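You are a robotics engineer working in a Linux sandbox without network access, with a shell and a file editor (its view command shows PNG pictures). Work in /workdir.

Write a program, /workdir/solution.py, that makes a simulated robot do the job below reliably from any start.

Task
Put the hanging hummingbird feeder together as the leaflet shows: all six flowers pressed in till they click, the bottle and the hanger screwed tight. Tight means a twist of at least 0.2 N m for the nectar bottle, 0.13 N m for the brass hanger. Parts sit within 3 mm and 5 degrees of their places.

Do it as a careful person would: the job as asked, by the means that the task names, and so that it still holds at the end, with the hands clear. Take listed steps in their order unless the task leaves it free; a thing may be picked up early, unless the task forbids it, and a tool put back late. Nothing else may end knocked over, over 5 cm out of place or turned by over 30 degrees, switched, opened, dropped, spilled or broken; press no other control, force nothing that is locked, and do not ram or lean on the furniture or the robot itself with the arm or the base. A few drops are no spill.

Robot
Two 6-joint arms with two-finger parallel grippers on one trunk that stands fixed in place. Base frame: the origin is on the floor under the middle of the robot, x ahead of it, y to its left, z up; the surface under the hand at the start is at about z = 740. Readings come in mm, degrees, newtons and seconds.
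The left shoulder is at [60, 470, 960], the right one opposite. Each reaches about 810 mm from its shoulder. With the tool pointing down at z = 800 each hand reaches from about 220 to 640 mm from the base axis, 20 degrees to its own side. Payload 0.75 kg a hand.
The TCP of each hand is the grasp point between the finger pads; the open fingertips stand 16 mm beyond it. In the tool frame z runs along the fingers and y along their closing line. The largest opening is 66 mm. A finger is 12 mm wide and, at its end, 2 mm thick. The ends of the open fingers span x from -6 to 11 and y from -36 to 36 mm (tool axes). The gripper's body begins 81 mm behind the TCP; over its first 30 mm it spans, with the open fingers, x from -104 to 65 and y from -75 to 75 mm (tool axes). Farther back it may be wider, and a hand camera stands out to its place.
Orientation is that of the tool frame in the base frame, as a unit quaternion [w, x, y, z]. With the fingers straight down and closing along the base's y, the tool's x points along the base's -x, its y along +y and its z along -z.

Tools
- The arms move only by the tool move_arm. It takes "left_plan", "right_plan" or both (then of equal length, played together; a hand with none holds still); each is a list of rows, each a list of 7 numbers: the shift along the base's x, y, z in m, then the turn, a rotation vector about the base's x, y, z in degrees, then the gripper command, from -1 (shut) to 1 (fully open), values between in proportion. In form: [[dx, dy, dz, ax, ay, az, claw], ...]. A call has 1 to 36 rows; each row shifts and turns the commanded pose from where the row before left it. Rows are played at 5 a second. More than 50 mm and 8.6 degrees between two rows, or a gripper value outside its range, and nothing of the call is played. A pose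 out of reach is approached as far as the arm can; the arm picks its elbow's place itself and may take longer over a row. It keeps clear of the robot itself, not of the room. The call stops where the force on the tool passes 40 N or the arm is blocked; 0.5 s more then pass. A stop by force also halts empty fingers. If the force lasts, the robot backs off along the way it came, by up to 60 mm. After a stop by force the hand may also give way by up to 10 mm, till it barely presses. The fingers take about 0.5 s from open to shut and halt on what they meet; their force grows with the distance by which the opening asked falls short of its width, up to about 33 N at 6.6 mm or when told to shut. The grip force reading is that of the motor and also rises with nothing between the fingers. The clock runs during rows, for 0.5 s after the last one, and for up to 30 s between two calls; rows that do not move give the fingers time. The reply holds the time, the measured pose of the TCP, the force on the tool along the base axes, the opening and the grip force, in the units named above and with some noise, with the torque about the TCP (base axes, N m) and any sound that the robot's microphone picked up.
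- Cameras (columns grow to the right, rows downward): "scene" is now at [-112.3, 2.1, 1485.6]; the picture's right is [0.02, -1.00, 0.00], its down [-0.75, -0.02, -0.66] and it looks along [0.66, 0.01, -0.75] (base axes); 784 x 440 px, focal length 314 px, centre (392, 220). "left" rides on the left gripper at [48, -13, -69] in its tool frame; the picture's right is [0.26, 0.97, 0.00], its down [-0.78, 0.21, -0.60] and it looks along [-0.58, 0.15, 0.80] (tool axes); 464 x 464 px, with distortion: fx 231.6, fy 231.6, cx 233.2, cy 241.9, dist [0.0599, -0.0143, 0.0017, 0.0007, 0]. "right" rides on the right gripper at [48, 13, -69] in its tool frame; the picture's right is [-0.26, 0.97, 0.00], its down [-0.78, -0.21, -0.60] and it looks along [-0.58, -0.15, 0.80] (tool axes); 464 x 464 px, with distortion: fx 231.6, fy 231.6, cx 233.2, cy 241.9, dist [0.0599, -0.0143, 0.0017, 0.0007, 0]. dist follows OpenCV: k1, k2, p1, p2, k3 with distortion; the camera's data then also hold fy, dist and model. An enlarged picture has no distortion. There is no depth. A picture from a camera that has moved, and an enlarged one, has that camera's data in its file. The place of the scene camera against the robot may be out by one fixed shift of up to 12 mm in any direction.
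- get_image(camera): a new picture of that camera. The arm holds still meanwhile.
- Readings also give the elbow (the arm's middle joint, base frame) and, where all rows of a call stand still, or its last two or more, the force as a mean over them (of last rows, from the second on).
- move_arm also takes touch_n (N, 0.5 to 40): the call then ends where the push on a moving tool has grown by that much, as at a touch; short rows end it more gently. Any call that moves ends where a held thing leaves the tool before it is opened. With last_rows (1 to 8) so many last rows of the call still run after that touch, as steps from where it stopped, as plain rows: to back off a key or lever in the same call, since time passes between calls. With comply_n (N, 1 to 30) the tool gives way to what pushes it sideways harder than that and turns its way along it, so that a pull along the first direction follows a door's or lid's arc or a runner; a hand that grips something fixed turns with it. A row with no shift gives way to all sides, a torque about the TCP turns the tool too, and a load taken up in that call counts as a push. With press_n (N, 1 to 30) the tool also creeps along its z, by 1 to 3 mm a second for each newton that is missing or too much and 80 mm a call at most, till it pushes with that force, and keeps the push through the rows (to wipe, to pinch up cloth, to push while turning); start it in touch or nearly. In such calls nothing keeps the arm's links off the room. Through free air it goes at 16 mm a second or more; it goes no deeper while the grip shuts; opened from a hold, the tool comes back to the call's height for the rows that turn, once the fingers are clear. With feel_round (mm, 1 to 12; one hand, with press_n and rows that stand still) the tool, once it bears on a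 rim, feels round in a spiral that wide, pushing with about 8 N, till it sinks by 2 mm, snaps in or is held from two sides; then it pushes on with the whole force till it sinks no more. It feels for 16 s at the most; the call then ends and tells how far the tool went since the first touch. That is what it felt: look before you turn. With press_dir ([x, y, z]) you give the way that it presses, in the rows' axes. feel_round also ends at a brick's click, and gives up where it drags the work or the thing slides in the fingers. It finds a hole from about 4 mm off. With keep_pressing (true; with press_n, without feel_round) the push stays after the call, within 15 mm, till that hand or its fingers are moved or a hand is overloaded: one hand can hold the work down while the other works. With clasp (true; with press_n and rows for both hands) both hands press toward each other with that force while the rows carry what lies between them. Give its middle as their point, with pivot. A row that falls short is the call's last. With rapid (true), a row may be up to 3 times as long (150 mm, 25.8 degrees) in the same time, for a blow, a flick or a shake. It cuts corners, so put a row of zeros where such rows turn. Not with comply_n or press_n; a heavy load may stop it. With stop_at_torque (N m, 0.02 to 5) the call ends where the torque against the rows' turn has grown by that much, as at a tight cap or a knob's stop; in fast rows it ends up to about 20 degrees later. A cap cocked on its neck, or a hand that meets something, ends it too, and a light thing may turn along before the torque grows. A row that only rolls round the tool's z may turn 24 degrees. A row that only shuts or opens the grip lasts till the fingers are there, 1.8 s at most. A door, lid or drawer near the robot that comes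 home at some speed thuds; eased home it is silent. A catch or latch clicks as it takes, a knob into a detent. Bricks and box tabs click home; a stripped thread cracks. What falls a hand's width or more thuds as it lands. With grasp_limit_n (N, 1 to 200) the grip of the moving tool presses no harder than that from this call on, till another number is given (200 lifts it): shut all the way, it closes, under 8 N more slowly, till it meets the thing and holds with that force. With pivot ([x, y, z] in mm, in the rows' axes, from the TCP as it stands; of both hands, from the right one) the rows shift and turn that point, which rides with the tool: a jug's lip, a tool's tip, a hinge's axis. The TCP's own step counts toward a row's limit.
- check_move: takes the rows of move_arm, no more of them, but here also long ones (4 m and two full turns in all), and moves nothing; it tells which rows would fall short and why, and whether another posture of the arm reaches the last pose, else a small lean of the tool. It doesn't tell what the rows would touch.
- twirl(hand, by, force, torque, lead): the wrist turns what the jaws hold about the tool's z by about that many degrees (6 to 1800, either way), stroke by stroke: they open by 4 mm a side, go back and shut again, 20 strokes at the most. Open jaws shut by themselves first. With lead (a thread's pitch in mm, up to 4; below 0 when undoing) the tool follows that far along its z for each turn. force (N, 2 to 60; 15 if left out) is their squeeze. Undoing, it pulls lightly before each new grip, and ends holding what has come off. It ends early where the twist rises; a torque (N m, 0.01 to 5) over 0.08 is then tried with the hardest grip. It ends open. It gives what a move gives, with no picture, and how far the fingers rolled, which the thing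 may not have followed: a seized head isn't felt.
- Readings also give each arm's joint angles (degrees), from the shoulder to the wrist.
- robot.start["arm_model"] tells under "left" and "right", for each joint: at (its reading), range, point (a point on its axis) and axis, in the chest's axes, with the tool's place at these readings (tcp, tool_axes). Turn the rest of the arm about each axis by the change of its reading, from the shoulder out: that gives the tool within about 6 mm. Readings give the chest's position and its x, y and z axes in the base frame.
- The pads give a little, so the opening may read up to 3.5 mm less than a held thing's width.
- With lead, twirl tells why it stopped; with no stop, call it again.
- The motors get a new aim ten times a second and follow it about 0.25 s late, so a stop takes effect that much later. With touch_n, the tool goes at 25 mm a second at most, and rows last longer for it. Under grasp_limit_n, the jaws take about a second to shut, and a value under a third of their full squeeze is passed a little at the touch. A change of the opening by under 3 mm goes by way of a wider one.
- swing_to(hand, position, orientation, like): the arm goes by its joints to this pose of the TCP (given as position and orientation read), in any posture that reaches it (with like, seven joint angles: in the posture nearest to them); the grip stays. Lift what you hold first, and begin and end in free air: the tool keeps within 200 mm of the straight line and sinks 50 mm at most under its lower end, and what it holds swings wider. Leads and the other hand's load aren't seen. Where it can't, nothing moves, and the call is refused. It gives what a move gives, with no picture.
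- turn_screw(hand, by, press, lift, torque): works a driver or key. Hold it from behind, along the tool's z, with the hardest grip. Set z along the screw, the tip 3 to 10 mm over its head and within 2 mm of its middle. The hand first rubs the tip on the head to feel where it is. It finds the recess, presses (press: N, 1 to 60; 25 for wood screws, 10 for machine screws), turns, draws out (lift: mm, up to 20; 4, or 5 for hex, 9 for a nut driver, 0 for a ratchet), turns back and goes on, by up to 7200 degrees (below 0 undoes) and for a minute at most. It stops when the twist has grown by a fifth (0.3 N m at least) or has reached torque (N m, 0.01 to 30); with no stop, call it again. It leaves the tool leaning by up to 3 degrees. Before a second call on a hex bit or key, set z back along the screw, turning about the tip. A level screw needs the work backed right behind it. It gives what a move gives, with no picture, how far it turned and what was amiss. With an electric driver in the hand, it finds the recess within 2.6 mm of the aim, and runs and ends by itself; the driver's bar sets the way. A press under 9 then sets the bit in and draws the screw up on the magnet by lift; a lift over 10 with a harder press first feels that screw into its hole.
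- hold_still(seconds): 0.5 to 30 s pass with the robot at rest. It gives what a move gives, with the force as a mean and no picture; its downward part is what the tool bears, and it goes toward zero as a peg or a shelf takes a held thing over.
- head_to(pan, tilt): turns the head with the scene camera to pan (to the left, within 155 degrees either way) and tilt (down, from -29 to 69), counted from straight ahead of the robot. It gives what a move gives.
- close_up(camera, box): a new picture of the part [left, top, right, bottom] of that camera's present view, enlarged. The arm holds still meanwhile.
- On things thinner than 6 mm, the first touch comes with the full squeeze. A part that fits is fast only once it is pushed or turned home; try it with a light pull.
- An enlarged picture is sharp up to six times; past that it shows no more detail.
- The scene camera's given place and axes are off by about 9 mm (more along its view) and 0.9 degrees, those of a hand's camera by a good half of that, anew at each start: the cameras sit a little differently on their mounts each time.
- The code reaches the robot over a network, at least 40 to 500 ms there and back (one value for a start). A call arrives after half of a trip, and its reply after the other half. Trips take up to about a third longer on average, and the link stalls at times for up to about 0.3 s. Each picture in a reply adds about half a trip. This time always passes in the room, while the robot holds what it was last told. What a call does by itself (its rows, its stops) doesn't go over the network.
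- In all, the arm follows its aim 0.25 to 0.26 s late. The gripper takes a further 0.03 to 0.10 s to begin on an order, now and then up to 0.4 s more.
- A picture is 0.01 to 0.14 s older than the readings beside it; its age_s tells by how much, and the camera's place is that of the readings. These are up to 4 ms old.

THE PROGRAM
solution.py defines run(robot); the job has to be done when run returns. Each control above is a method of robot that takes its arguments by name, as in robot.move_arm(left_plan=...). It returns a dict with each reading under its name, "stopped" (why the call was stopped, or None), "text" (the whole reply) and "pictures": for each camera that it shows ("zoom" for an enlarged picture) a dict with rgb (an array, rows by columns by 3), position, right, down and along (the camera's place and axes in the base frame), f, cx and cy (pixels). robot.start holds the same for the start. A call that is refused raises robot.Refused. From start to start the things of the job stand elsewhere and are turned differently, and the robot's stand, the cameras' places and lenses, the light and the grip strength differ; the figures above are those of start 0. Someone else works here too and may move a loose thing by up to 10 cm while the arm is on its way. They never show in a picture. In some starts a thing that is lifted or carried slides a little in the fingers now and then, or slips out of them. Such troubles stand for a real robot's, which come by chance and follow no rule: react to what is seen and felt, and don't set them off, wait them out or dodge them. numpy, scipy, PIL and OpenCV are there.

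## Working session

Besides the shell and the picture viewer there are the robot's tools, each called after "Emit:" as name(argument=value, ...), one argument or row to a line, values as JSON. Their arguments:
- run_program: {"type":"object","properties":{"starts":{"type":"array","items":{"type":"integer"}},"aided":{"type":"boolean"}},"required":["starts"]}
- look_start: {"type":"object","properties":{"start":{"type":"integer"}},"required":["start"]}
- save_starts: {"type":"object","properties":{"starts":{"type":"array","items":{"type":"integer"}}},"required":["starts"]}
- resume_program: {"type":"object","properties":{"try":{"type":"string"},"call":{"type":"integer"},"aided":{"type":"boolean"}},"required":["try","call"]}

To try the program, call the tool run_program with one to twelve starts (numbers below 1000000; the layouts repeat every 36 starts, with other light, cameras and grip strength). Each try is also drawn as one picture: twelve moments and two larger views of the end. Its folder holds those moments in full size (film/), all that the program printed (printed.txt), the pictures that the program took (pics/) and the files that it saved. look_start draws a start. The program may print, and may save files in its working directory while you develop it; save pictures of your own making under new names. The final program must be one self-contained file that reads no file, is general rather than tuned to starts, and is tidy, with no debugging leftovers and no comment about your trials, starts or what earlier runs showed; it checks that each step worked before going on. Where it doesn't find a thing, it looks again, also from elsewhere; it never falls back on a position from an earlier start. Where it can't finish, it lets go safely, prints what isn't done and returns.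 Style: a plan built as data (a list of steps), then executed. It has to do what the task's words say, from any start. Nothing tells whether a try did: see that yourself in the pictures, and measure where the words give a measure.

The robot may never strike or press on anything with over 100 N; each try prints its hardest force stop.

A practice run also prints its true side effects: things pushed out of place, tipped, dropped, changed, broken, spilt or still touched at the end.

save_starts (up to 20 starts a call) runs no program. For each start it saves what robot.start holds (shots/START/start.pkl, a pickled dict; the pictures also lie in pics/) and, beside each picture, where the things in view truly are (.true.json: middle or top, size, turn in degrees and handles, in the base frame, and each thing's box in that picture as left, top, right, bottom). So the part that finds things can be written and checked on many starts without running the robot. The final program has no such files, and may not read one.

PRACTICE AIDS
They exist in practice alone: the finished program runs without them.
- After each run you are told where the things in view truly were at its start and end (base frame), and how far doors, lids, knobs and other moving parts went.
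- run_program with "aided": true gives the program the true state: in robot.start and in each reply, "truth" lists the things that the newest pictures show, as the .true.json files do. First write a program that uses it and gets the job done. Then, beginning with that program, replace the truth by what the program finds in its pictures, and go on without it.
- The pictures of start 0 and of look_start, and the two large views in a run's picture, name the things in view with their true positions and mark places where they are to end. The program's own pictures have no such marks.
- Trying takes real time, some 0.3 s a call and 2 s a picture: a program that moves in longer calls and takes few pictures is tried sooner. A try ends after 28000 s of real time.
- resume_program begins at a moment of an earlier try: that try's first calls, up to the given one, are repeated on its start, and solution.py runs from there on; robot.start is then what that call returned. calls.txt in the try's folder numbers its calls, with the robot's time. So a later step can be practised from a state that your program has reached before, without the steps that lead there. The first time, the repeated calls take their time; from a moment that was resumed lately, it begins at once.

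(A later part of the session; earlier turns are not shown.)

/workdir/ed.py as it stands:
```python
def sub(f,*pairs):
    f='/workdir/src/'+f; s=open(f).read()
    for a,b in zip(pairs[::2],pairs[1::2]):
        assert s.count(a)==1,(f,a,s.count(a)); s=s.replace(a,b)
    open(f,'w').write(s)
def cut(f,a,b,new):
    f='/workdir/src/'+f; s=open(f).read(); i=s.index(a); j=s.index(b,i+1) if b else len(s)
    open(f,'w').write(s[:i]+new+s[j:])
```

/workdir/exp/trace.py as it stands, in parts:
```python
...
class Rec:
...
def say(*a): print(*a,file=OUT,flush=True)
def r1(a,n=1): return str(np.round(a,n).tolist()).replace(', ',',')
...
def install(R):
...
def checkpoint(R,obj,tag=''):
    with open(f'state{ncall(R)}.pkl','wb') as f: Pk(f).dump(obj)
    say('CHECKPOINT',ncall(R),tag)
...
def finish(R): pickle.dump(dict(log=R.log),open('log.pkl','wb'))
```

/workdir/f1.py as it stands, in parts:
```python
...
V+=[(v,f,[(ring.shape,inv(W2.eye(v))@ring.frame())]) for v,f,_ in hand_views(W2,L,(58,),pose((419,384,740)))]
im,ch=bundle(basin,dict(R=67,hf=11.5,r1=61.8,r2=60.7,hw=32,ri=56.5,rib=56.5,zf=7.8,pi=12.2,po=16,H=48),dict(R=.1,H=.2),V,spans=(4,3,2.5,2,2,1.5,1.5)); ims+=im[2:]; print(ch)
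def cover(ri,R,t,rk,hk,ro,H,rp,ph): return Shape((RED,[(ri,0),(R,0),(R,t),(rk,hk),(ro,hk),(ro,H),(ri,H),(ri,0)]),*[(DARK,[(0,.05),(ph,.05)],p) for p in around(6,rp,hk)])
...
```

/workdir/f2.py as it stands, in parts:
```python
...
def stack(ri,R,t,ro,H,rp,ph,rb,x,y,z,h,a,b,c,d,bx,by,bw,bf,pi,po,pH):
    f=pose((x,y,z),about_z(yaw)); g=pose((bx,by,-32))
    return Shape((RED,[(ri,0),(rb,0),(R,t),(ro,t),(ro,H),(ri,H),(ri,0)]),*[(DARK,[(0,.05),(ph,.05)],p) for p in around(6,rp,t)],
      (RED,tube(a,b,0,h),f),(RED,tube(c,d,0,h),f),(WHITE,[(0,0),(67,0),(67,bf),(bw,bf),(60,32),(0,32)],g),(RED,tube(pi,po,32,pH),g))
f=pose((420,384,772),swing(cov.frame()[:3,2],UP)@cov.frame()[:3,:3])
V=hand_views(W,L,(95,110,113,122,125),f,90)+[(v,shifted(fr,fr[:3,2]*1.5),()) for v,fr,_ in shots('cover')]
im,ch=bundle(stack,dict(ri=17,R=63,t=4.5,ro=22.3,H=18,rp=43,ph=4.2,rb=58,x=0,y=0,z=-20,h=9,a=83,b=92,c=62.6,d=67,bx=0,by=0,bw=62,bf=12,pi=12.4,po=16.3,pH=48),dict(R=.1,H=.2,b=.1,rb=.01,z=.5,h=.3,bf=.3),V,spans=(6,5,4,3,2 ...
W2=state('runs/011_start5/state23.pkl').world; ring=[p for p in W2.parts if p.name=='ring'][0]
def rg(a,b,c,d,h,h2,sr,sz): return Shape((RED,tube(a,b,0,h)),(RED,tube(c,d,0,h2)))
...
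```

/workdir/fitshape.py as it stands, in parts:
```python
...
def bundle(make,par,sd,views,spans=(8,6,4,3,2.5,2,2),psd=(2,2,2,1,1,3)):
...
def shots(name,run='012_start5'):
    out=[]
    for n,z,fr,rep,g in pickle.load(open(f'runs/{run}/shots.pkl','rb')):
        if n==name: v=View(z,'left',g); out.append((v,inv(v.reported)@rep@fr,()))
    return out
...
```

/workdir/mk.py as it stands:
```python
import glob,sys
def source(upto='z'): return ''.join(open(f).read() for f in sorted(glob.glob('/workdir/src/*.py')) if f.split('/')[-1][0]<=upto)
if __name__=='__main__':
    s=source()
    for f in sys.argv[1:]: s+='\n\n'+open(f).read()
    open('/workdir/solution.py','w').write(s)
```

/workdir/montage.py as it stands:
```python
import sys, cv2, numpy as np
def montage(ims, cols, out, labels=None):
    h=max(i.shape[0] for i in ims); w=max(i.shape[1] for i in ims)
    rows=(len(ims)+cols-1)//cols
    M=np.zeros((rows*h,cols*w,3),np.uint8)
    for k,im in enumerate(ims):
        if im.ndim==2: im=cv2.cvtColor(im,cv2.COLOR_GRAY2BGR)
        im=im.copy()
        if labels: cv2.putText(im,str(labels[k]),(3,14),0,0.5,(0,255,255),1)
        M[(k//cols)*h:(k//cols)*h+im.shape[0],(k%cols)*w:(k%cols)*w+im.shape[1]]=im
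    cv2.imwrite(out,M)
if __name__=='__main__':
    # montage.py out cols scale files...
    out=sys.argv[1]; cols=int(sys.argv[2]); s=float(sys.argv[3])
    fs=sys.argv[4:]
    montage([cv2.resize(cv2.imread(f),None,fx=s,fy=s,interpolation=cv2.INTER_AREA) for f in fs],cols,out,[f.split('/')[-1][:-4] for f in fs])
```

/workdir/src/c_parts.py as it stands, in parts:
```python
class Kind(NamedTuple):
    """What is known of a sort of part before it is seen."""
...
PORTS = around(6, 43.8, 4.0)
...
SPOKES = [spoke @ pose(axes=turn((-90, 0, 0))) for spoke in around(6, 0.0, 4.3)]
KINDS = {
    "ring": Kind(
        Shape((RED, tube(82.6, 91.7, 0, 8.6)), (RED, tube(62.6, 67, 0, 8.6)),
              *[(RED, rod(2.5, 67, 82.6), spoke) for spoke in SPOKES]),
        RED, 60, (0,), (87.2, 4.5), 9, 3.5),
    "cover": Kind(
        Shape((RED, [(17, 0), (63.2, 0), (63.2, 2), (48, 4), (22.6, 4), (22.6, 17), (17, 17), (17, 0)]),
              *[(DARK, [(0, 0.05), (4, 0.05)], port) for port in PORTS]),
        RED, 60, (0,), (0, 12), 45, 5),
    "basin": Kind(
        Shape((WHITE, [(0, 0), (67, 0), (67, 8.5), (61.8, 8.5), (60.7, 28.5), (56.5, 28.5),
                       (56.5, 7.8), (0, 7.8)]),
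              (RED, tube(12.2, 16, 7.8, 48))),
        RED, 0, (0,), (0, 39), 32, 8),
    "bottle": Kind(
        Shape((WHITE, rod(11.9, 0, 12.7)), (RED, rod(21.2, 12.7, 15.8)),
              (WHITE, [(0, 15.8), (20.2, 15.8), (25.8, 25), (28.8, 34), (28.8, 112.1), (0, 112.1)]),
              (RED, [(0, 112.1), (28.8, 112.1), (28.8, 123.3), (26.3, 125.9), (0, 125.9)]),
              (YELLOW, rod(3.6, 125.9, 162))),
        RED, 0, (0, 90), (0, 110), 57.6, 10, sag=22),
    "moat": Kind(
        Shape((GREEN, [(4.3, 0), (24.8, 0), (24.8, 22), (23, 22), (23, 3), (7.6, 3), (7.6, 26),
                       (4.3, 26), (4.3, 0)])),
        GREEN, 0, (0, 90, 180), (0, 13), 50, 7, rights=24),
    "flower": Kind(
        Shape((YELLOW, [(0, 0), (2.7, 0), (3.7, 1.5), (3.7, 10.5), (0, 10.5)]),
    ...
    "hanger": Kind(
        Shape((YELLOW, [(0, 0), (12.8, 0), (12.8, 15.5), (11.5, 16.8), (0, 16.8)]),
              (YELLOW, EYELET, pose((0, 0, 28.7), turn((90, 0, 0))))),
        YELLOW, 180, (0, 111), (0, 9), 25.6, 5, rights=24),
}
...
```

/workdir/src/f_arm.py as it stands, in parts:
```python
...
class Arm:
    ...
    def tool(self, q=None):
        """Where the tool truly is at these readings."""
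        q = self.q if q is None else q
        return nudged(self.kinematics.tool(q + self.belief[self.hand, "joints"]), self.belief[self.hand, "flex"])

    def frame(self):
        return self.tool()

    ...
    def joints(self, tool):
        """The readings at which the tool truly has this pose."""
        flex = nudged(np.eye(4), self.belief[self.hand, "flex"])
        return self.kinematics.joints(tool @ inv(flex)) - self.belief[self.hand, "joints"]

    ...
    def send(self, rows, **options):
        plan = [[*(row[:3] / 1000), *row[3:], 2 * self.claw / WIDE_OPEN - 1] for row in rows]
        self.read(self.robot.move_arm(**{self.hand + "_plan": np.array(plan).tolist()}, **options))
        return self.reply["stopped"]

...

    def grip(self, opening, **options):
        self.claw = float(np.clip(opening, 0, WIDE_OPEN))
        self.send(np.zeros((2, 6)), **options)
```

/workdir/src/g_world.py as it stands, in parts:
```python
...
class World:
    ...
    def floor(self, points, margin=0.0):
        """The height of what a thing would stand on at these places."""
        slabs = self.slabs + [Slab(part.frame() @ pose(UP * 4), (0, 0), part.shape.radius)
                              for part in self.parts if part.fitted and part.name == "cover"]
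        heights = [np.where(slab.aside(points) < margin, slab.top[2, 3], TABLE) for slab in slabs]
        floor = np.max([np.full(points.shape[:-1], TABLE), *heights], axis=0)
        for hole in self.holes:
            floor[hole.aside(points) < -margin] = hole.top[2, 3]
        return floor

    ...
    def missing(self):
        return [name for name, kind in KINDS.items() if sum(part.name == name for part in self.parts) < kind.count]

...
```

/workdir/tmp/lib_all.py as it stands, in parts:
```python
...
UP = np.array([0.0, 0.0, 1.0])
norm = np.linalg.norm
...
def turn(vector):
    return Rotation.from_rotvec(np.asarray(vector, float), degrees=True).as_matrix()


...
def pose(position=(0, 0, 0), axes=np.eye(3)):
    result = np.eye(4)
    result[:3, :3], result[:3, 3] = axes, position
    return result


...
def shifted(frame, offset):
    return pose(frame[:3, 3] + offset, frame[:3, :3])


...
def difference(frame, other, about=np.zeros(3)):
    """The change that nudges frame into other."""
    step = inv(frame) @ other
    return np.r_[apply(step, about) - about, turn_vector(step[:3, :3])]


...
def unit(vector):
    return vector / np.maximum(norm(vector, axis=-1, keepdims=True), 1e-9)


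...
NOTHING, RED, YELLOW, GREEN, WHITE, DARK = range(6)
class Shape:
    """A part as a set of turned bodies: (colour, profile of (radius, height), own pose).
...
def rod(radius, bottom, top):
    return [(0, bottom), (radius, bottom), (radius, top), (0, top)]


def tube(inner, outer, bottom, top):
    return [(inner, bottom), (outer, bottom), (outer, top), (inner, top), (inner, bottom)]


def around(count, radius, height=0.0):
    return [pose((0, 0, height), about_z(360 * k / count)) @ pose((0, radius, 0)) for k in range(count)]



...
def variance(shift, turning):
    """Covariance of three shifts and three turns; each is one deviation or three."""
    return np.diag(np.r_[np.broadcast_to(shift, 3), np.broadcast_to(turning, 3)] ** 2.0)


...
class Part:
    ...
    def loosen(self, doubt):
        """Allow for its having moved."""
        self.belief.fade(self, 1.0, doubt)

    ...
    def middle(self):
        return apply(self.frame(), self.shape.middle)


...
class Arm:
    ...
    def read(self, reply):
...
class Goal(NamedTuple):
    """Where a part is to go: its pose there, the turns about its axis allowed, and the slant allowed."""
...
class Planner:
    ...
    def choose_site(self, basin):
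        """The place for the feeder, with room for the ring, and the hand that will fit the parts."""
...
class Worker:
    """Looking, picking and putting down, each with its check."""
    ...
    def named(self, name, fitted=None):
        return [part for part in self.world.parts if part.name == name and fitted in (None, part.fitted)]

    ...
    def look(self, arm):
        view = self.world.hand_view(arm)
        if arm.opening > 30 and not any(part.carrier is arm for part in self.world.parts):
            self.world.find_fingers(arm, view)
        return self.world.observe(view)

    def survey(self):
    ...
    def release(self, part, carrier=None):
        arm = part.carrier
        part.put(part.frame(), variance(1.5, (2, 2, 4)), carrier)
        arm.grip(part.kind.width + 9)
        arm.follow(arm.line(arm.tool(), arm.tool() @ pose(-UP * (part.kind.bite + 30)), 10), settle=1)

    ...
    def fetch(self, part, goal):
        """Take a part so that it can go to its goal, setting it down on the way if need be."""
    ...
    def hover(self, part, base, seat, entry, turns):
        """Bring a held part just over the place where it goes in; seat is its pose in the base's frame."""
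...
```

View /workdir/tmp/m.png

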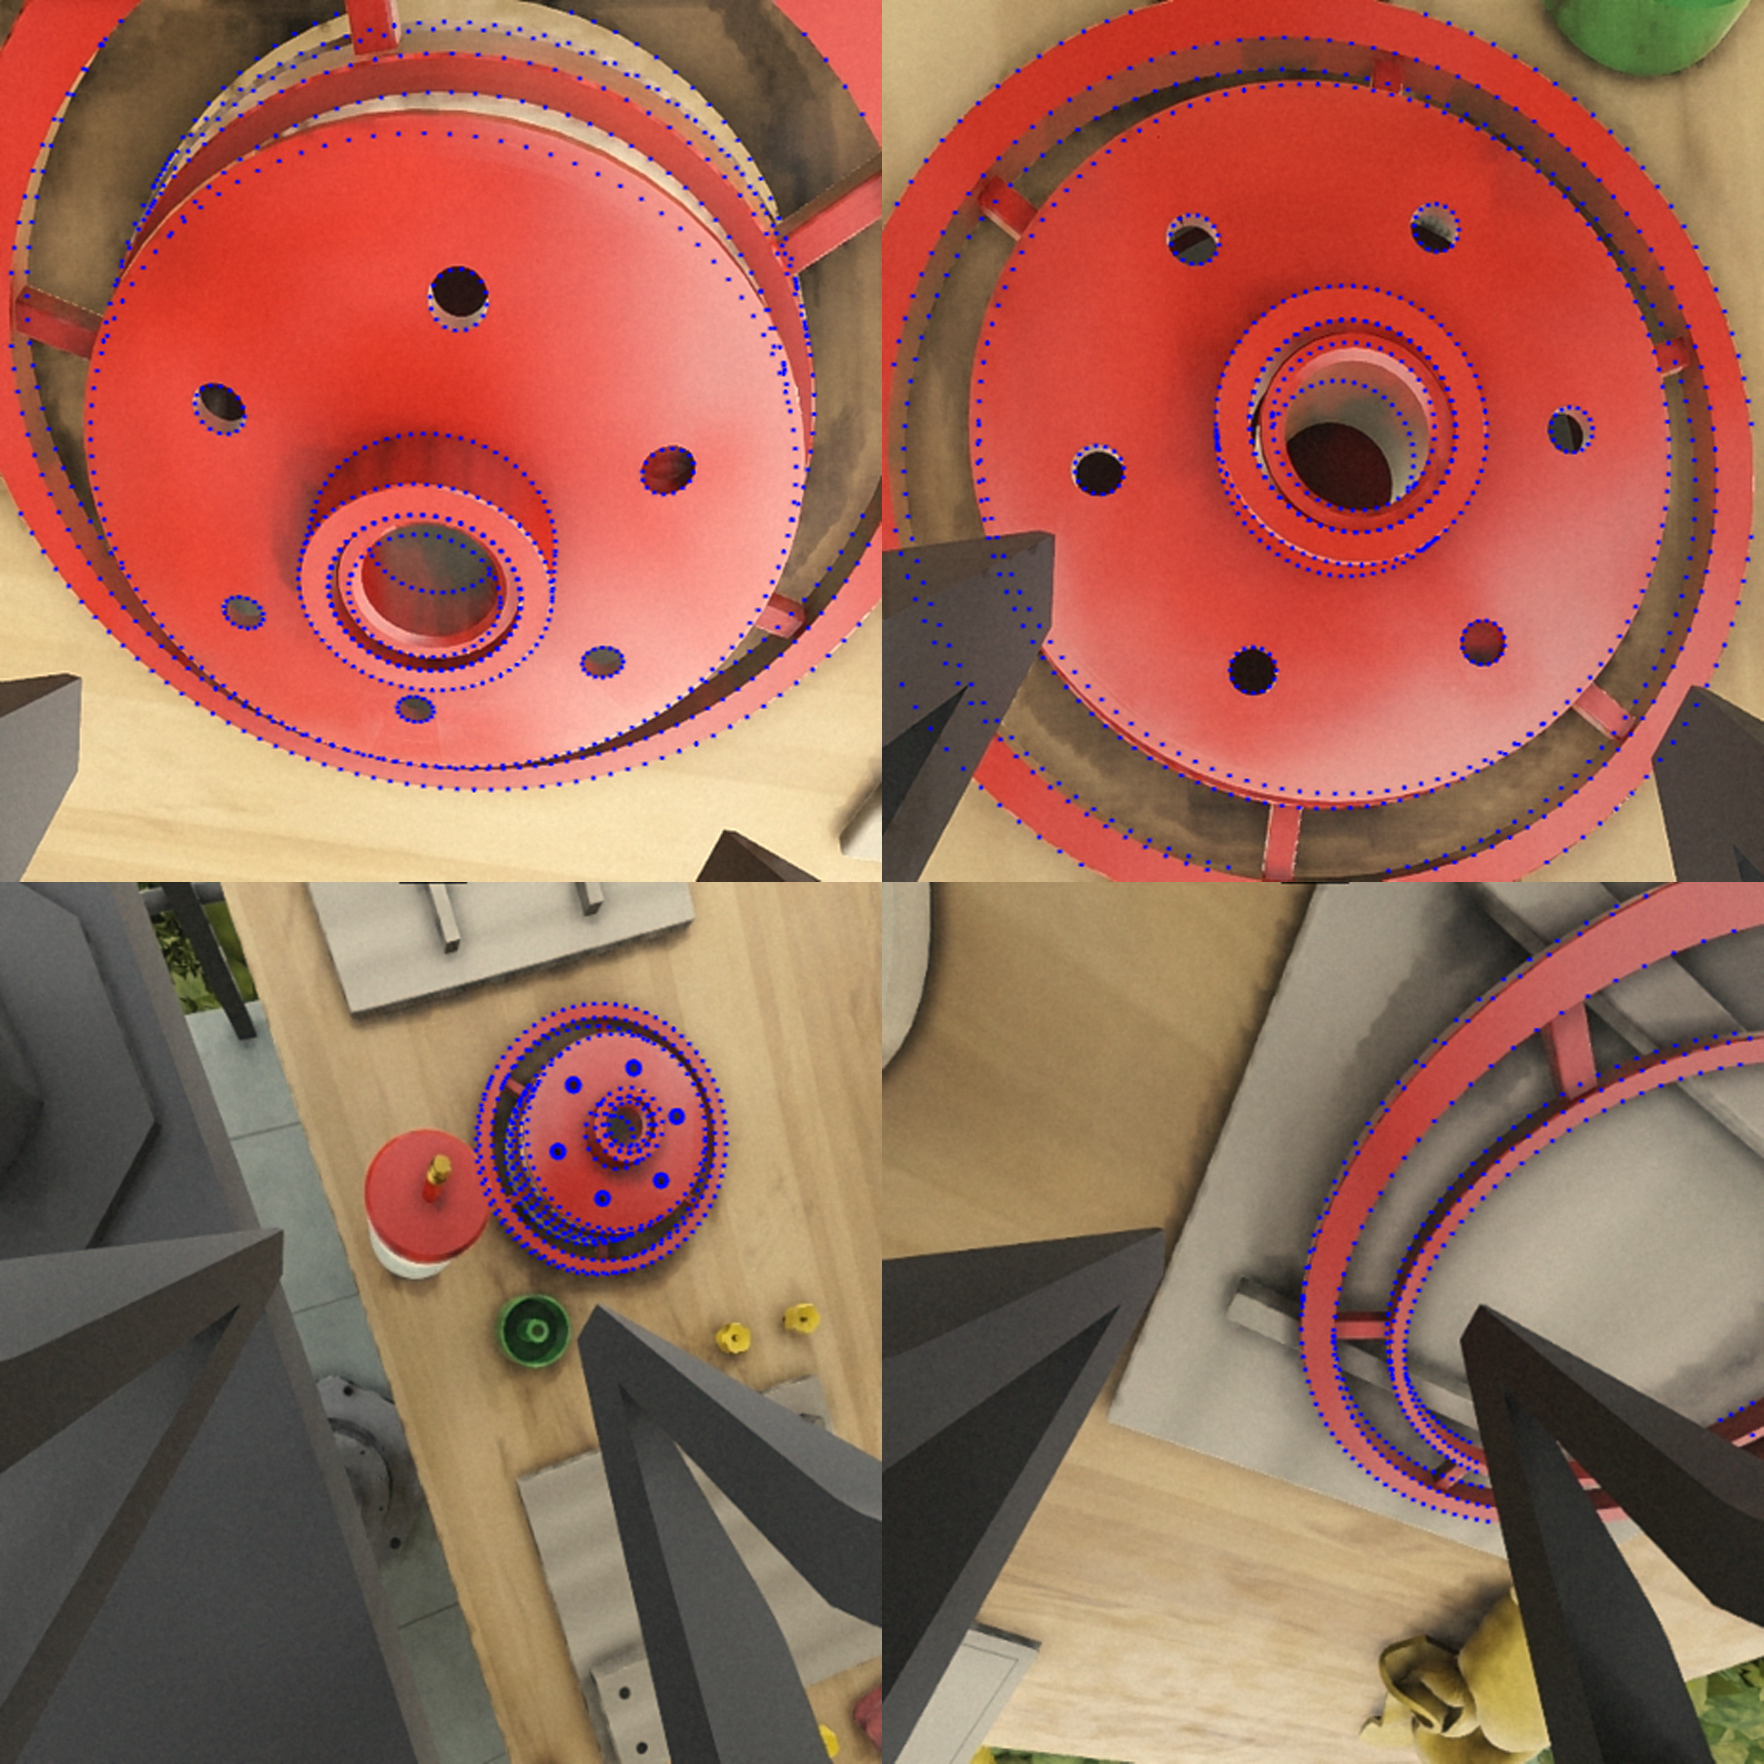

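```bash
cd /workdir && python3 - <<'E'
s=open('f2.py').read()
s=s.replace("(rb,0),(R,t),(ro,t)","(R,0),(R,rb),(50,t),(ro,t)").replace("rb=58,","rb=1.5,").replace("rb=.01,","rb=1,").replace("pi=12.4,po=16.3,pH=48),dict(","pi=12.5,po=16.3,pH=48),dict(pH=.2,").replace("ri=17,R=63,t=4.5,ro=22.3,H=18,rp=43","ri=17.5,R=63,t=4.5,ro=23,H=18,rp=43.8").replace("c=62.6","c=63").replace("spans=(6,5,4,3,2.5,2,2,1.5,1.5)","spans=(4,3,2.5,2,2,1.5,1.5)").replace("(v,shifted(fr,fr[:3,2]*1.5),())","(v,shifted(fr,fr[:3,2]*-.5),())")
s=s[:s.index("W2=state")]+'''
def bot(R,z0,z1,rc,H,rs,Hs,zb): return Shape((WHITE,[(0,15.8),(20.2,15.8),(25.8,25),(R,34),(R,z0),(0,z0)]),(RED,[(0,z0),(R,z0),(R,z1),(rc,H),(0,H)]),(RED,rod(rs,H,zb)),(YELLOW,rod(rs,zb,Hs)))
i2,ch=bundle(bot,dict(R=29,z0=112,z1=123.3,rc=26.3,H=126,rs=3.5,Hs=162,zb=151),dict(R=.1,Hs=.1),shots('bottle'),spans=(6,4,3,2.5,2,2,1.5,1.5)); print(ch)
def han(R,h,rc,H,ez,eR,er): return Shape((YELLOW,[(0,0),(R,0),(R,h),(rc,H),(0,H)]),(YELLOW,[(eR+er*np.cos(a),er*np.sin(a)) for a in np.linspace(0,2*np.pi,9)],pose((0,0,ez),turn((90,0,0)))))
i3,ch=bundle(han,dict(R=13,h=15.5,rc=11.5,H=17,ez=28.7,eR=10.4,er=2.1),dict(R=.05),shots('hanger')[:1],spans=(8,6,4,3,2.5,2,2)); print(ch)
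montage([im[5],im[6],i2[0],i2[1],i2[2],i3[0]],3,'tmp/m.png')
'''
open('f3.py','w').write(s)
E
python3 f3.py
```

```text
-46.07565984472625
ri=17.42±0.05 R=63.11±0.08 t=4.38±0.15 ro=22.85±0.04 H=18.08±0.14 rp=43.72±0.07 ph=4.27±0.04 rb=5.39±0.20 x=0.70±0.08 y=0.64±0.08 z=-20.73±0.18 h=8.93±0.10 a=83.02±0.08 b=91.88±0.08 c=63.28±0.11 d=66.90±0.08 bx=0.10±0.07 by=0.63±0.06 bw=62.89±0.32 bf=11.87±0.18 pi=13.22±0.08 po=16.44±0.07 pH=47.86±0.15
[[-1.3   0.47  0.38  0.27 -0.55 -0.14]
 [-2.24 -0.27 -2.31 -0.17  0.31  0.21]
 [-1.66  0.84 -2.24  0.17  0.45  0.06]
 [ 1.03  0.01 -1.7   0.36  1.4   1.3 ]
 [-1.86  0.16 -1.09 -0.18  0.6  -0.34]
 [ 0.51 -0.04 -0.86 -0.42 -1.11  0.07]
 [ 0.15 -0.06 -1.4  -0.6  -0.81 -0.29]]
R=29.01±0.08 z0=111.62±0.23 z1=122.76±0.21 rc=26.46±0.08 H=125.83±0.21 rs=3.71±0.02 Hs=162.02±0.10 zb=151.88±0.23
[[ 0.26  0.32  0.98 -0.09 -0.93  0.  ]
 [ 0.16  0.01  1.09  0.1  -0.74  0.  ]
 [-0.23 -0.11  1.12  0.62 -0.67 -0.  ]]
R=12.99±0.05 h=14.65±0.09 rc=11.98±0.06 H=16.73±0.10 ez=28.71±0.14 eR=10.94±0.05 er=2.20±0.02
[[-0.06 -1.13 -0.71 -0.34  0.37 -0.47]]
```

View /workdir/tmp/m.png

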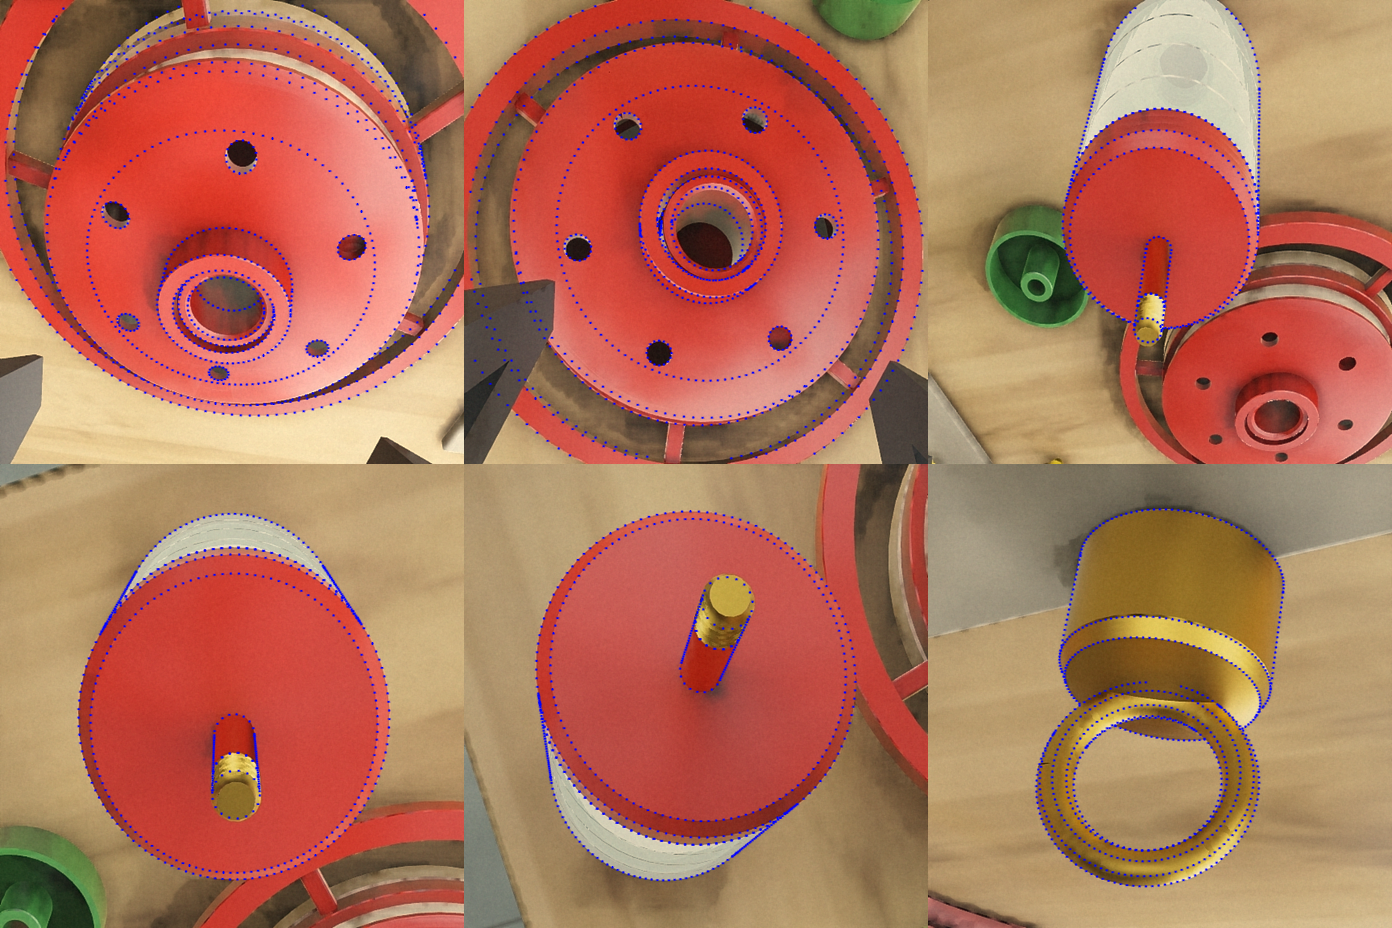

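```bash
cd /workdir && python3 - <<'E'
from ed import *
cut('c_parts.py','PORTS =','PETAL =','''PORTS = around(6, 43.7, 5.0)
EYELET = [(10.9 + 2.2 * np.cos(a), 2.2 * np.sin(a)) for a in np.linspace(0, 2 * np.pi, 9)]
''')
cut('c_parts.py','    "ring": Kind(','    "flower": Kind(','''    "ring": Kind(
        Shape((RED, tube(83, 91.9, 0, 8.9)), (RED, tube(63, 66.9, 0, 8.9)),
              *[(RED, rod(2.5, 67, 83), spoke) for spoke in SPOKES]),
        RED, 60, (0,), (87.5, 4.5), 9, 3.5),
    "cover": Kind(
        Shape((RED, [(17.4, 0), (63, 0), (63, 5), (22.8, 5), (22.8, 18.4), (17.4, 18.4), (17.4, 0)]),
              *[(DARK, [(0, 0.05), (4.2, 0.05)], port) for port in PORTS]),
        RED, 60, (0,), (0, 12.5), 45.6, 4.5),
    "basin": Kind(
        Shape((WHITE, [(0, 0), (67, 0), (67, 11.8), (62.3, 11.8), (60.1, 31.8), (56.5, 31.8),
                       (56.5, 10), (0, 10)]),
              (RED, tube(12.5, 16.4, 10, 48))),
        RED, 0, (0,), (0, 39), 32.8, 8),
    "bottle": Kind(
        Shape((WHITE, rod(11.9, 0, 12.7)), (RED, rod(21.2, 12.7, 15.8)),
              (WHITE, [(0, 15.8), (20.2, 15.8), (25.8, 25), (29, 34), (29, 111.8), (0, 111.8)]),
              (RED, rod(3.7, 125.9, 152)), (YELLOW, rod(3.7, 152, 162)),
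              (RED, [(0, 111.8), (29, 111.8), (29, 122.9), (26.5, 125.9), (0, 125.9)])),
        RED, 0, (0, 90), (0, 110), 58, 10, sag=22),
    "moat": Kind(
        Shape((GREEN, [(4.5, 0), (26, 0), (26, 22.2), (24, 22.2), (24, 3.2), (8, 3.2), (8, 26),
                       (4.5, 26), (4.5, 0)])),
        GREEN, 0, (0, 90, 180), (0, 13), 52, 7, rights=24),
''')
sub('c_parts.py','[(0, 0), (12.8, 0), (12.8, 15.5), (11.5, 16.8), (0, 16.8)]','[(0, 0), (13, 0), (13, 14.7), (12, 16.7), (0, 16.7)]','pose((0, 0, 28.7)','pose((0, 0, 28.4)','(0, 9), 25.6, 5','(0, 9), 26, 5')
sub('g_world.py','pose(UP * 4), (0, 0), part.shape.radius','pose(UP * 5), (0, 0), part.shape.radius')
sub('f_arm.py','''    def grip(self, opening''','''    def press(self, force, rows, **options):
        """Creep straight down till the tool pushes with this force."""
        lower = self.kinematics.tool(self.joints(shifted(self.tool(), -10 * UP)))
        way = unit(lower[:3, 3] - self.kinematics.tool(self.q)[:3, 3])
        self.lead = np.zeros(6)
        return self.send(np.zeros((rows, 6)), press_n=force, press_dir=way.tolist(), **options)

    def grip(self, opening''')
E
cat > exp/x5.py <<'E'
def run(robot):
    R=Rec(robot); install(R); w=Worker(R)
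    def rel(p,base,seat): say('rel',r1(difference(base.frame()@seat,p.frame())),'|',R.log[-1][2]['text'].split('head pan')[-1][20:].strip()[:300])
    try:
        w.survey(); say(w.world.missing()); checkpoint(R,w)
        basin=w.named('basin')[0]; w.planner.choose_site(basin); say(w.planner.site)
        for name,entry,z in (('ring',32,12),('cover',48,32)):
            p=w.named(name)[0]
            w.fetch(p,Goal(basin.frame()@pose(UP*z),slant=25)); a=p.carrier
            seat=w.hover(p,basin,pose(UP*z),entry,range(0,360,15)); rel(p,basin,seat)
            a.press(4,12); rel(p,basin,seat); p.loosen(variance(1,3)); w.look(a); rel(p,basin,seat)
            w.release(p,basin); p.fitted=True; w.look(a); rel(p,basin,seat)
        cover=p; checkpoint(R,w)
        for k,p in enumerate(sorted(w.named('flower'),key=lambda p:norm(p.middle()-(60,470,740)))[:3]):
            z=PORTS[k]@pose(-UP*10.5)
            w.fetch(p,Goal(cover.frame()@z,slant=25)); a=p.carrier
            seat=w.hover(p,cover,z,5,range(0,360,15)); rel(p,cover,seat); checkpoint(R,w,'flower')
            a.press(4,6); rel(p,cover,seat)
            if k==1: a.press(15,10,feel_round=3); rel(p,cover,seat)
            for f in (10,20): a.press(f,6); rel(p,cover,seat)
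            w.release(p,cover); p.fitted=True; w.look(a); rel(p,cover,seat)
        p=w.named('bottle')[0]; w.fetch(p,Goal(basin.frame()@pose(UP*37.5),slant=1)); a=p.carrier
        seat=w.hover(p,basin,pose(UP*37.5),48,range(0,360,15)); rel(p,basin,seat); checkpoint(R,w,'bottle')
        a.press(4,8); rel(p,basin,seat); checkpoint(R,w,'bottle in')
    except Exception: say(traceback.format_exc())
    finish(R)
E
python3 mk.py exp/trace.py exp/x5.py
```

```text
(no output)
```

Emit:
run_program(
  starts=[5,2],
  aided=true,
)

```text
start 5: the program ran to its end; ended at 146 s after 85 calls; force stops 0; side effects: feeder flower is still touched; picture: runs/013_start5/film.png
truly, at the start (base frame, mm): feeder basin middle [418.0, 384.0, 764.0], turned 7.0 degrees; perch ring middle [402.0, 635.0, 763.0], turned -89.0 degrees; feeder cover middle [362.0, 96.0, 758.0], turned -90.0 degrees; ant moat middle [353.0, 219.0, 753.0], turned 162.0 degrees; feeder flower middle [460.0, -114.0, 749.0], turned -167.0 degrees; feeder flower middle [455.0, 125.0, 758.0], turned 41.0 degrees; feeder flower middle [418.0, -98.0, 749.0], turned 130.0 degrees; feeder flower middle [482.0, 218.0, 749.0], turned 176.0 degrees; feeder flower middle [540.0, 215.0, 749.0], turned 145.0 degrees; feeder flower middle [245.0, -56.0, 749.0], turned -101.0 degrees; nectar bottle middle [268.0, 360.0, 821.0], turned -165.0 degrees; brass hanger middle [546.0, 10.0, 770.0], turned -118.0 degrees; right feeder parts board middle [418.0, 46.0, 752.0], turned -90.0 degrees; left feeder parts board middle [402.0, 635.0, 749.0], turned -89.0 degrees
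truly, at the end (base frame, mm): feeder basin middle [418.0, 384.0, 764.0], turned 7.0 degrees; perch ring middle [419.0, 383.0, 756.0], turned -123.0 degrees; feeder cover middle [418.0, 385.0, 781.0], turned -64.0 degrees; ant moat middle [353.0, 219.0, 753.0], turned 162.0 degrees; feeder flower middle [460.0, -114.0, 749.0], turned -167.0 degrees; feeder flower middle [455.0, 125.0, 758.0], turned 41.0 degrees; feeder flower middle [418.0, -98.0, 749.0], turned 130.0 degrees; feeder flower middle [485.0, 217.0, 791.0], turned 176.0 degrees; feeder flower middle [540.0, 215.0, 749.0], turned 145.0 degrees; feeder flower middle [245.0, -56.0, 749.0], turned -101.0 degrees; nectar bottle middle [268.0, 360.0, 821.0], turned -165.0 degrees; brass hanger middle [546.0, 10.0, 770.0], turned -118.0 degrees; right feeder parts board middle [418.0, 46.0, 752.0], turned -90.0 degrees; feeder leaflet middle [790.0, 313.0, 873.0], turned -109.0 degrees; red sock middle [645.0, -149.0, 742.0], its own corners (two of the hem, then the upper outer ends) [[502.0, -117.0, 744.0], [639.0, -216.0, 742.0], [797.0, -138.0, 743.0], [767.0, -86.0, 745.0]], the middle of its top edge [616.0, -145.0, 741.0], 100% lying open; red sock middle [645.0, -153.0, 748.0], its own corners (two of the hem, then the upper outer ends) [[503.0, -121.0, 752.0], [639.0, -219.0, 748.0], [796.0, -141.0, 751.0], [768.0, -93.0, 756.0]], the middle of its top edge [616.0, -149.0, 746.0], 100% lying open

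start 2: the program ran to its end; ended at 170 s after 83 calls; force stops 0; side effects: feeder flower is still touched; picture: runs/013_start2/film.png
truly, at the start (base frame, mm): feeder basin middle [492.0, 288.0, 764.0], turned -83.0 degrees; perch ring middle [449.0, 523.0, 763.0], turned -80.0 degrees; feeder cover middle [362.0, 48.0, 758.0], turned -111.0 degrees; ant moat middle [659.0, 202.0, 753.0], turned -173.0 degrees; feeder flower middle [372.0, 215.0, 749.0], turned -168.0 degrees; feeder flower middle [332.0, 226.0, 749.0], turned 3.0 degrees; feeder flower middle [487.0, -200.0, 749.0], turned -84.0 degrees; feeder flower middle [358.0, -199.0, 749.0], turned 85.0 degrees; feeder flower middle [636.0, 123.0, 749.0], turned -112.0 degrees; feeder flower middle [510.0, -134.0, 749.0], turned 178.0 degrees; nectar bottle middle [534.0, 150.0, 821.0], turned -144.0 degrees; brass hanger middle [478.0, -9.0, 770.0], turned -47.0 degrees; right feeder parts board middle [460.0, -5.0, 752.0], turned -90.0 degrees; left feeder parts board middle [449.0, 523.0, 749.0], turned -80.0 degrees
truly, at the end (base frame, mm): feeder basin middle [492.0, 288.0, 764.0], turned -83.0 degrees; perch ring middle [488.0, 270.0, 773.0], turned -126.0 degrees; feeder cover middle [492.0, 287.0, 789.0], turned -78.0 degrees; ant moat middle [659.0, 202.0, 753.0], turned -173.0 degrees; feeder flower middle [372.0, 215.0, 749.0], turned -168.0 degrees; feeder flower middle [336.0, 225.0, 791.0], turned 3.0 degrees; feeder flower middle [487.0, -200.0, 749.0], turned -84.0 degrees; feeder flower middle [358.0, -199.0, 749.0], turned 85.0 degrees; feeder flower middle [636.0, 123.0, 749.0], turned -112.0 degrees; feeder flower middle [510.0, -134.0, 749.0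], turned 178.0 degrees; nectar bottle middle [534.0, 150.0, 821.0], turned -144.0 degrees; brass hanger middle [478.0, -9.0, 770.0], turned -47.0 degrees; right feeder parts board middle [460.0, -5.0, 752.0], turned -90.0 degrees; left feeder parts board middle [449.0, 523.0, 749.0], turned -80.0 degrees
```

```bash
cd /workdir; sed -n '/^hover ring/,$p' runs/013_start5/trace.txt | cut -c1-200 | grep -v '^  look' | sed -n '8,22p;40,200p'; echo ======; sed -n '/^hover ring/,/^fetch cover/p' runs/013_start2/trace.txt | cut -c1-200
```

```text
rel [0.5,-0.1,24.6,-0.1,0.1,0.1] | 
    #43 move_ l rows 12 {'press_n': 4, 'press_dir': [0.010778602825539853, 0.016983985823935698, -0.9997976625030995]} tcp [396.2,300.3,773.8] F [-2.0,1.0,2.0] open 6.3 
rel [1.3,-1.7,5.1,-0.3,0.1,0.4] | 
       rin [1.0,1.2,-0.4] tilt 0.7/0 | bas [1.1,1.4,0.5] tilt 0.1/0 | moa [-0.7,0.5,-0.1] tilt 0.2/0
rel [1.0,-1.2,4.7,-0.5,0.5,0.9] | 
release ring basin @44 cpu 22
    #45 move_ l rows 2  tcp [398.1,299.2,773.5] F [1.0,1.0,1.0] open 18.3 
    #46 move_ l rows 5  tcp [395.1,301.8,800.3] F [0.0,-0.0,-2.0] open 18.3 
       rin [0.3,1.7,1.7] tilt 1.1/0 | bas [1.1,1.5,0.5] tilt 0.2/0
rel [0.3,-0.8,0.8,0.6,0.7,1.0] | 
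fetch cover  @47 cpu 22
pick cover left spin 315 slant 0 cost 8 @47 cpu 23
    #48 move_ l rows 12  tcp [365.4,95.0,843.7] F [-3.0,4.0,0.0] open 65.9 
       cov [-0.2,2.5,0.6] tilt 0.5/0
    #50 move_ l rows 5  tcp [362.9,98.2,799.6] F [2.0,-1.0,1.0] open 65.9 
       rin [1.4,1.0,0.9] tilt 1.3/0 | bas [1.5,1.1,0.4] tilt 0.1/0 | cov [-0.3,0.8,1.2] tilt 0.3/1
rel [0.0,-0.3,20.6,-0.3,-0.2,0.2] | 
    #68 move_ l rows 12 {'press_n': 4, 'press_dir': [0.006796433834781167, 0.019431727489168427, -0.9997880857731383]} tcp [420.7,384.0,812.9] F [-1.0,1.0,2.0] open 43.7 
rel [-0.1,-1.1,16.5,-0.5,-0.1,0.2] | 
       rin [1.4,1.0,0.8] tilt 1.3/0 | bas [1.5,1.1,0.3] tilt 0.1/0 | cov [-0.1,0.6,1.2] tilt 0.2/1
rel [0.1,-0.7,16.7,-0.3,-0.0,0.0] | 
release cover basin @69 cpu 27
    #70 move_ l rows 2  tcp [420.6,384.2,812.9] F [-1.0,-0.0,0.0] open 54.6 
    #71 move_ l rows 5  tcp [417.0,384.4,841.4] F [-1.0,0.0,-3.0] open 54.6 
       rin [1.4,1.0,0.8] tilt 1.3/0 | bas [1.5,1.1,0.3] tilt 0.1/0 | cov [1.9,-0.4,17.2] tilt 0.2/0
rel [0.1,-0.7,16.7,-0.3,-0.0,0.0] | 
CHECKPOINT 72 
fetch flower  @72 cpu 27
pick flower left spin 330 slant 0 cost 1 @72 cpu 28
    #73 move_ l rows 10  tcp [484.0,219.5,835.4] F [-1.0,0.0,1.0] open 65.5 
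       flo [0.0,0.5,-0.3] tilt 0.1/0
    #75 move_ l rows 5  tcp [483.5,215.5,792.6] F [0.0,-0.0,1.0] open 65.5 
       flo [-0.5,0.3,-0.0] tilt 0.2/0 | flo [-0.1,0.4,-0.3] tilt 0.2/0
    #77 move_ l rows 2  tcp [483.5,215.7,791.1] F [1.0,-1.0,1.0] open 33.6 
    #78 move_ l rows 3  tcp [482.7,218.2,779.1] F [1.0,0.0,1.0] open 33.6 
    #79 move_ l rows 3  tcp [482.2,218.3,766.2] F [0.0,-0.0,2.0] open 33.6 
    #80 move_ l rows 3  tcp [484.7,216.9,765.9] F [2.0,-2.0,0.0] open 33.6 
    #81 move_ l rows 3  tcp [481.6,218.8,764.4] F [1.0,1.0,1.0] open 33.6 
    #82 move_ l rows 3  tcp [483.5,217.1,764.2] F [1.0,-0.0,1.0] open 33.6 
    #83 move_ l rows 2  tcp [482.9,217.1,764.0] F [-2.0,1.0,1.0] open 21.0 
    #84 move_ l rows 5  tcp [486.3,216.3,805.6] F [-0.0,0.0,-2.0] open 21.0 
       flo [-0.5,0.2,-0.0] tilt 0.2/0 | flo [0.1,0.1,-1.2] tilt 4.5/0
hover flower cover    @85 cpu 29
Traceback (most recent call last):
  File "solution.py", line 1544, in run
    seat=w.hover(p,cover,z,5,range(0,360,15)); rel(p,cover,seat); checkpoint(R,w,'flower')
  File "solution.py", line 1503, in g
    try: return f(self,*a,**k)
                ~^^^^^^^^^^^^^
  File "solution.py", line 1437, in hover
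    seat = inv(base.frame()) @ best
           ~~~~~~~~~~~~~~~~~~^~~~~~
ValueError: matmul: Input operand 1 does not have enough dimensions (has 0, gufunc core with signature (n?,k),(k,m?)->(n?,m?) requires 1)

======
hover ring basin    @34 cpu 25
    #35 move_ l rows 17  tcp [512.9,348.4,814.8] F [1.0,-0.0,0.0] open 6.2 
  look#36 l rin* BAS
       rin [3.0,26.1,0.8] tilt 0.6/0 | bas [-0.9,1.6,1.1] tilt 0.2/0
    #37 move_ l rows 4  tcp [515.8,347.9,800.9] F [-3.0,1.0,-1.0] open 6.2 
  look#38 l rin* BAS
       rin [4.8,25.7,0.3] tilt 0.5/1 | bas [-0.9,1.6,1.1] tilt 0.3/0
    #39 move_ l rows 3  tcp [518.0,346.6,795.3] F [-1.0,-1.0,1.0] open 6.2 
    #40 move_ l rows 3  tcp [516.4,346.9,794.7] F [-3.0,1.0,-0.0] open 6.2 
    #41 move_ l rows 3  tcp [517.9,344.8,793.8] F [2.0,-0.0,1.0] open 6.2 
    #42 move_ l rows 3  tcp [516.1,346.6,793.6] F [-1.0,-1.0,-0.0] open 6.2 
  look#43 l rin* BAS
       rin [5.4,25.3,1.8] tilt 0.6/1 | bas [-0.9,1.7,1.1] tilt 0.3/0
rel [-0.9,-0.3,24.3,0.1,0.4,-1.1] | 
    #44 move_ l rows 12 {'press_n': 4, 'press_dir': [0.00217401930338639, 0.0012833833104141123, -0.9999968132785959]} tcp [516.8,346.4,787.5] F [-2.0,1.0,5.0] open 6.2 
rel [-1.1,-0.2,18.1,0.1,0.4,-1.2] | 
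  look#45 l rin* BAS
       rin [5.1,25.1,-0.9] tilt 0.6/0 | bas [-0.9,1.7,1.1] tilt 0.3/0
rel [-0.4,0.2,18.5,0.2,0.4,-2.4] | 
release ring basin @45 cpu 27
    #46 move_ l rows 2  tcp [517.1,346.1,787.6] F [3.0,-1.0,0.0] open 18.3 
    #47 move_ l rows 5  tcp [514.2,347.0,810.5] F [-0.0,1.0,-2.0] open 18.3 
  look#48 l rin BAS
       rin [2.0,21.1,7.1] tilt 0.6/16 | bas [-1.0,1.7,1.1] tilt 0.3/0
rel [-0.4,0.2,18.5,0.2,0.4,-2.4] | 
fetch cover  @48 cpu 27
```

```bash
cd /workdir && sed -n '/^pick ring/,/^hover ring/p' runs/013_start2/trace.txt | cut -c1-200; python3 - <<'E'
from dv import *
import glob
f=sorted(glob.glob('runs/013_start2/look*.jpg'))[6:10]+sorted(glob.glob('runs/013_start5/look*.jpg'))[-4:]
montage([cv2.imread(x) for x in f],4,'tmp/m.png')
E
```

```text
pick ring left spin 45 slant 0 cost 3 @23 cpu 25
    #24 move_ r rows 23  tcp [270.3,-541.8,1103.2] F [2.0,-1.0,1.0] open 66.0 
    #25 move_ l rows 15  tcp [409.7,603.4,840.3] F [0.0,0.0,2.0] open 66.0 
  look#26 l RIN
       rin [-1.4,2.2,-1.7] tilt 0.2/0
    #27 move_ l rows 5  tcp [413.0,606.4,798.1] F [-0.0,0.0,1.0] open 66.0 
  look#28 l RIN
       rin [-1.5,2.1,-1.5] tilt 0.2/0
    #29 move_ l rows 2  tcp [413.2,605.9,796.9] F [1.0,1.0,1.0] open 21.1 
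    #30 move_ l rows 3  tcp [412.7,605.5,786.3] F [1.0,0.0,1.0] open 21.1 
    #31 move_ l rows 3  tcp [412.7,605.2,773.9] F [1.0,1.0,1.0] open 21.1 
    #32 move_ l rows 2  tcp [412.1,604.6,772.7] F [-1.0,-0.0,1.0] open 6.2 
    #33 move_ l rows 5  tcp [413.6,605.2,815.0] F [-0.0,0.0,-3.0] open 6.2 
  look#34 l rin*
       rin [-15.6,22.8,-1.6] tilt 0.3/0
hover ring basin    @34 cpu 25
```

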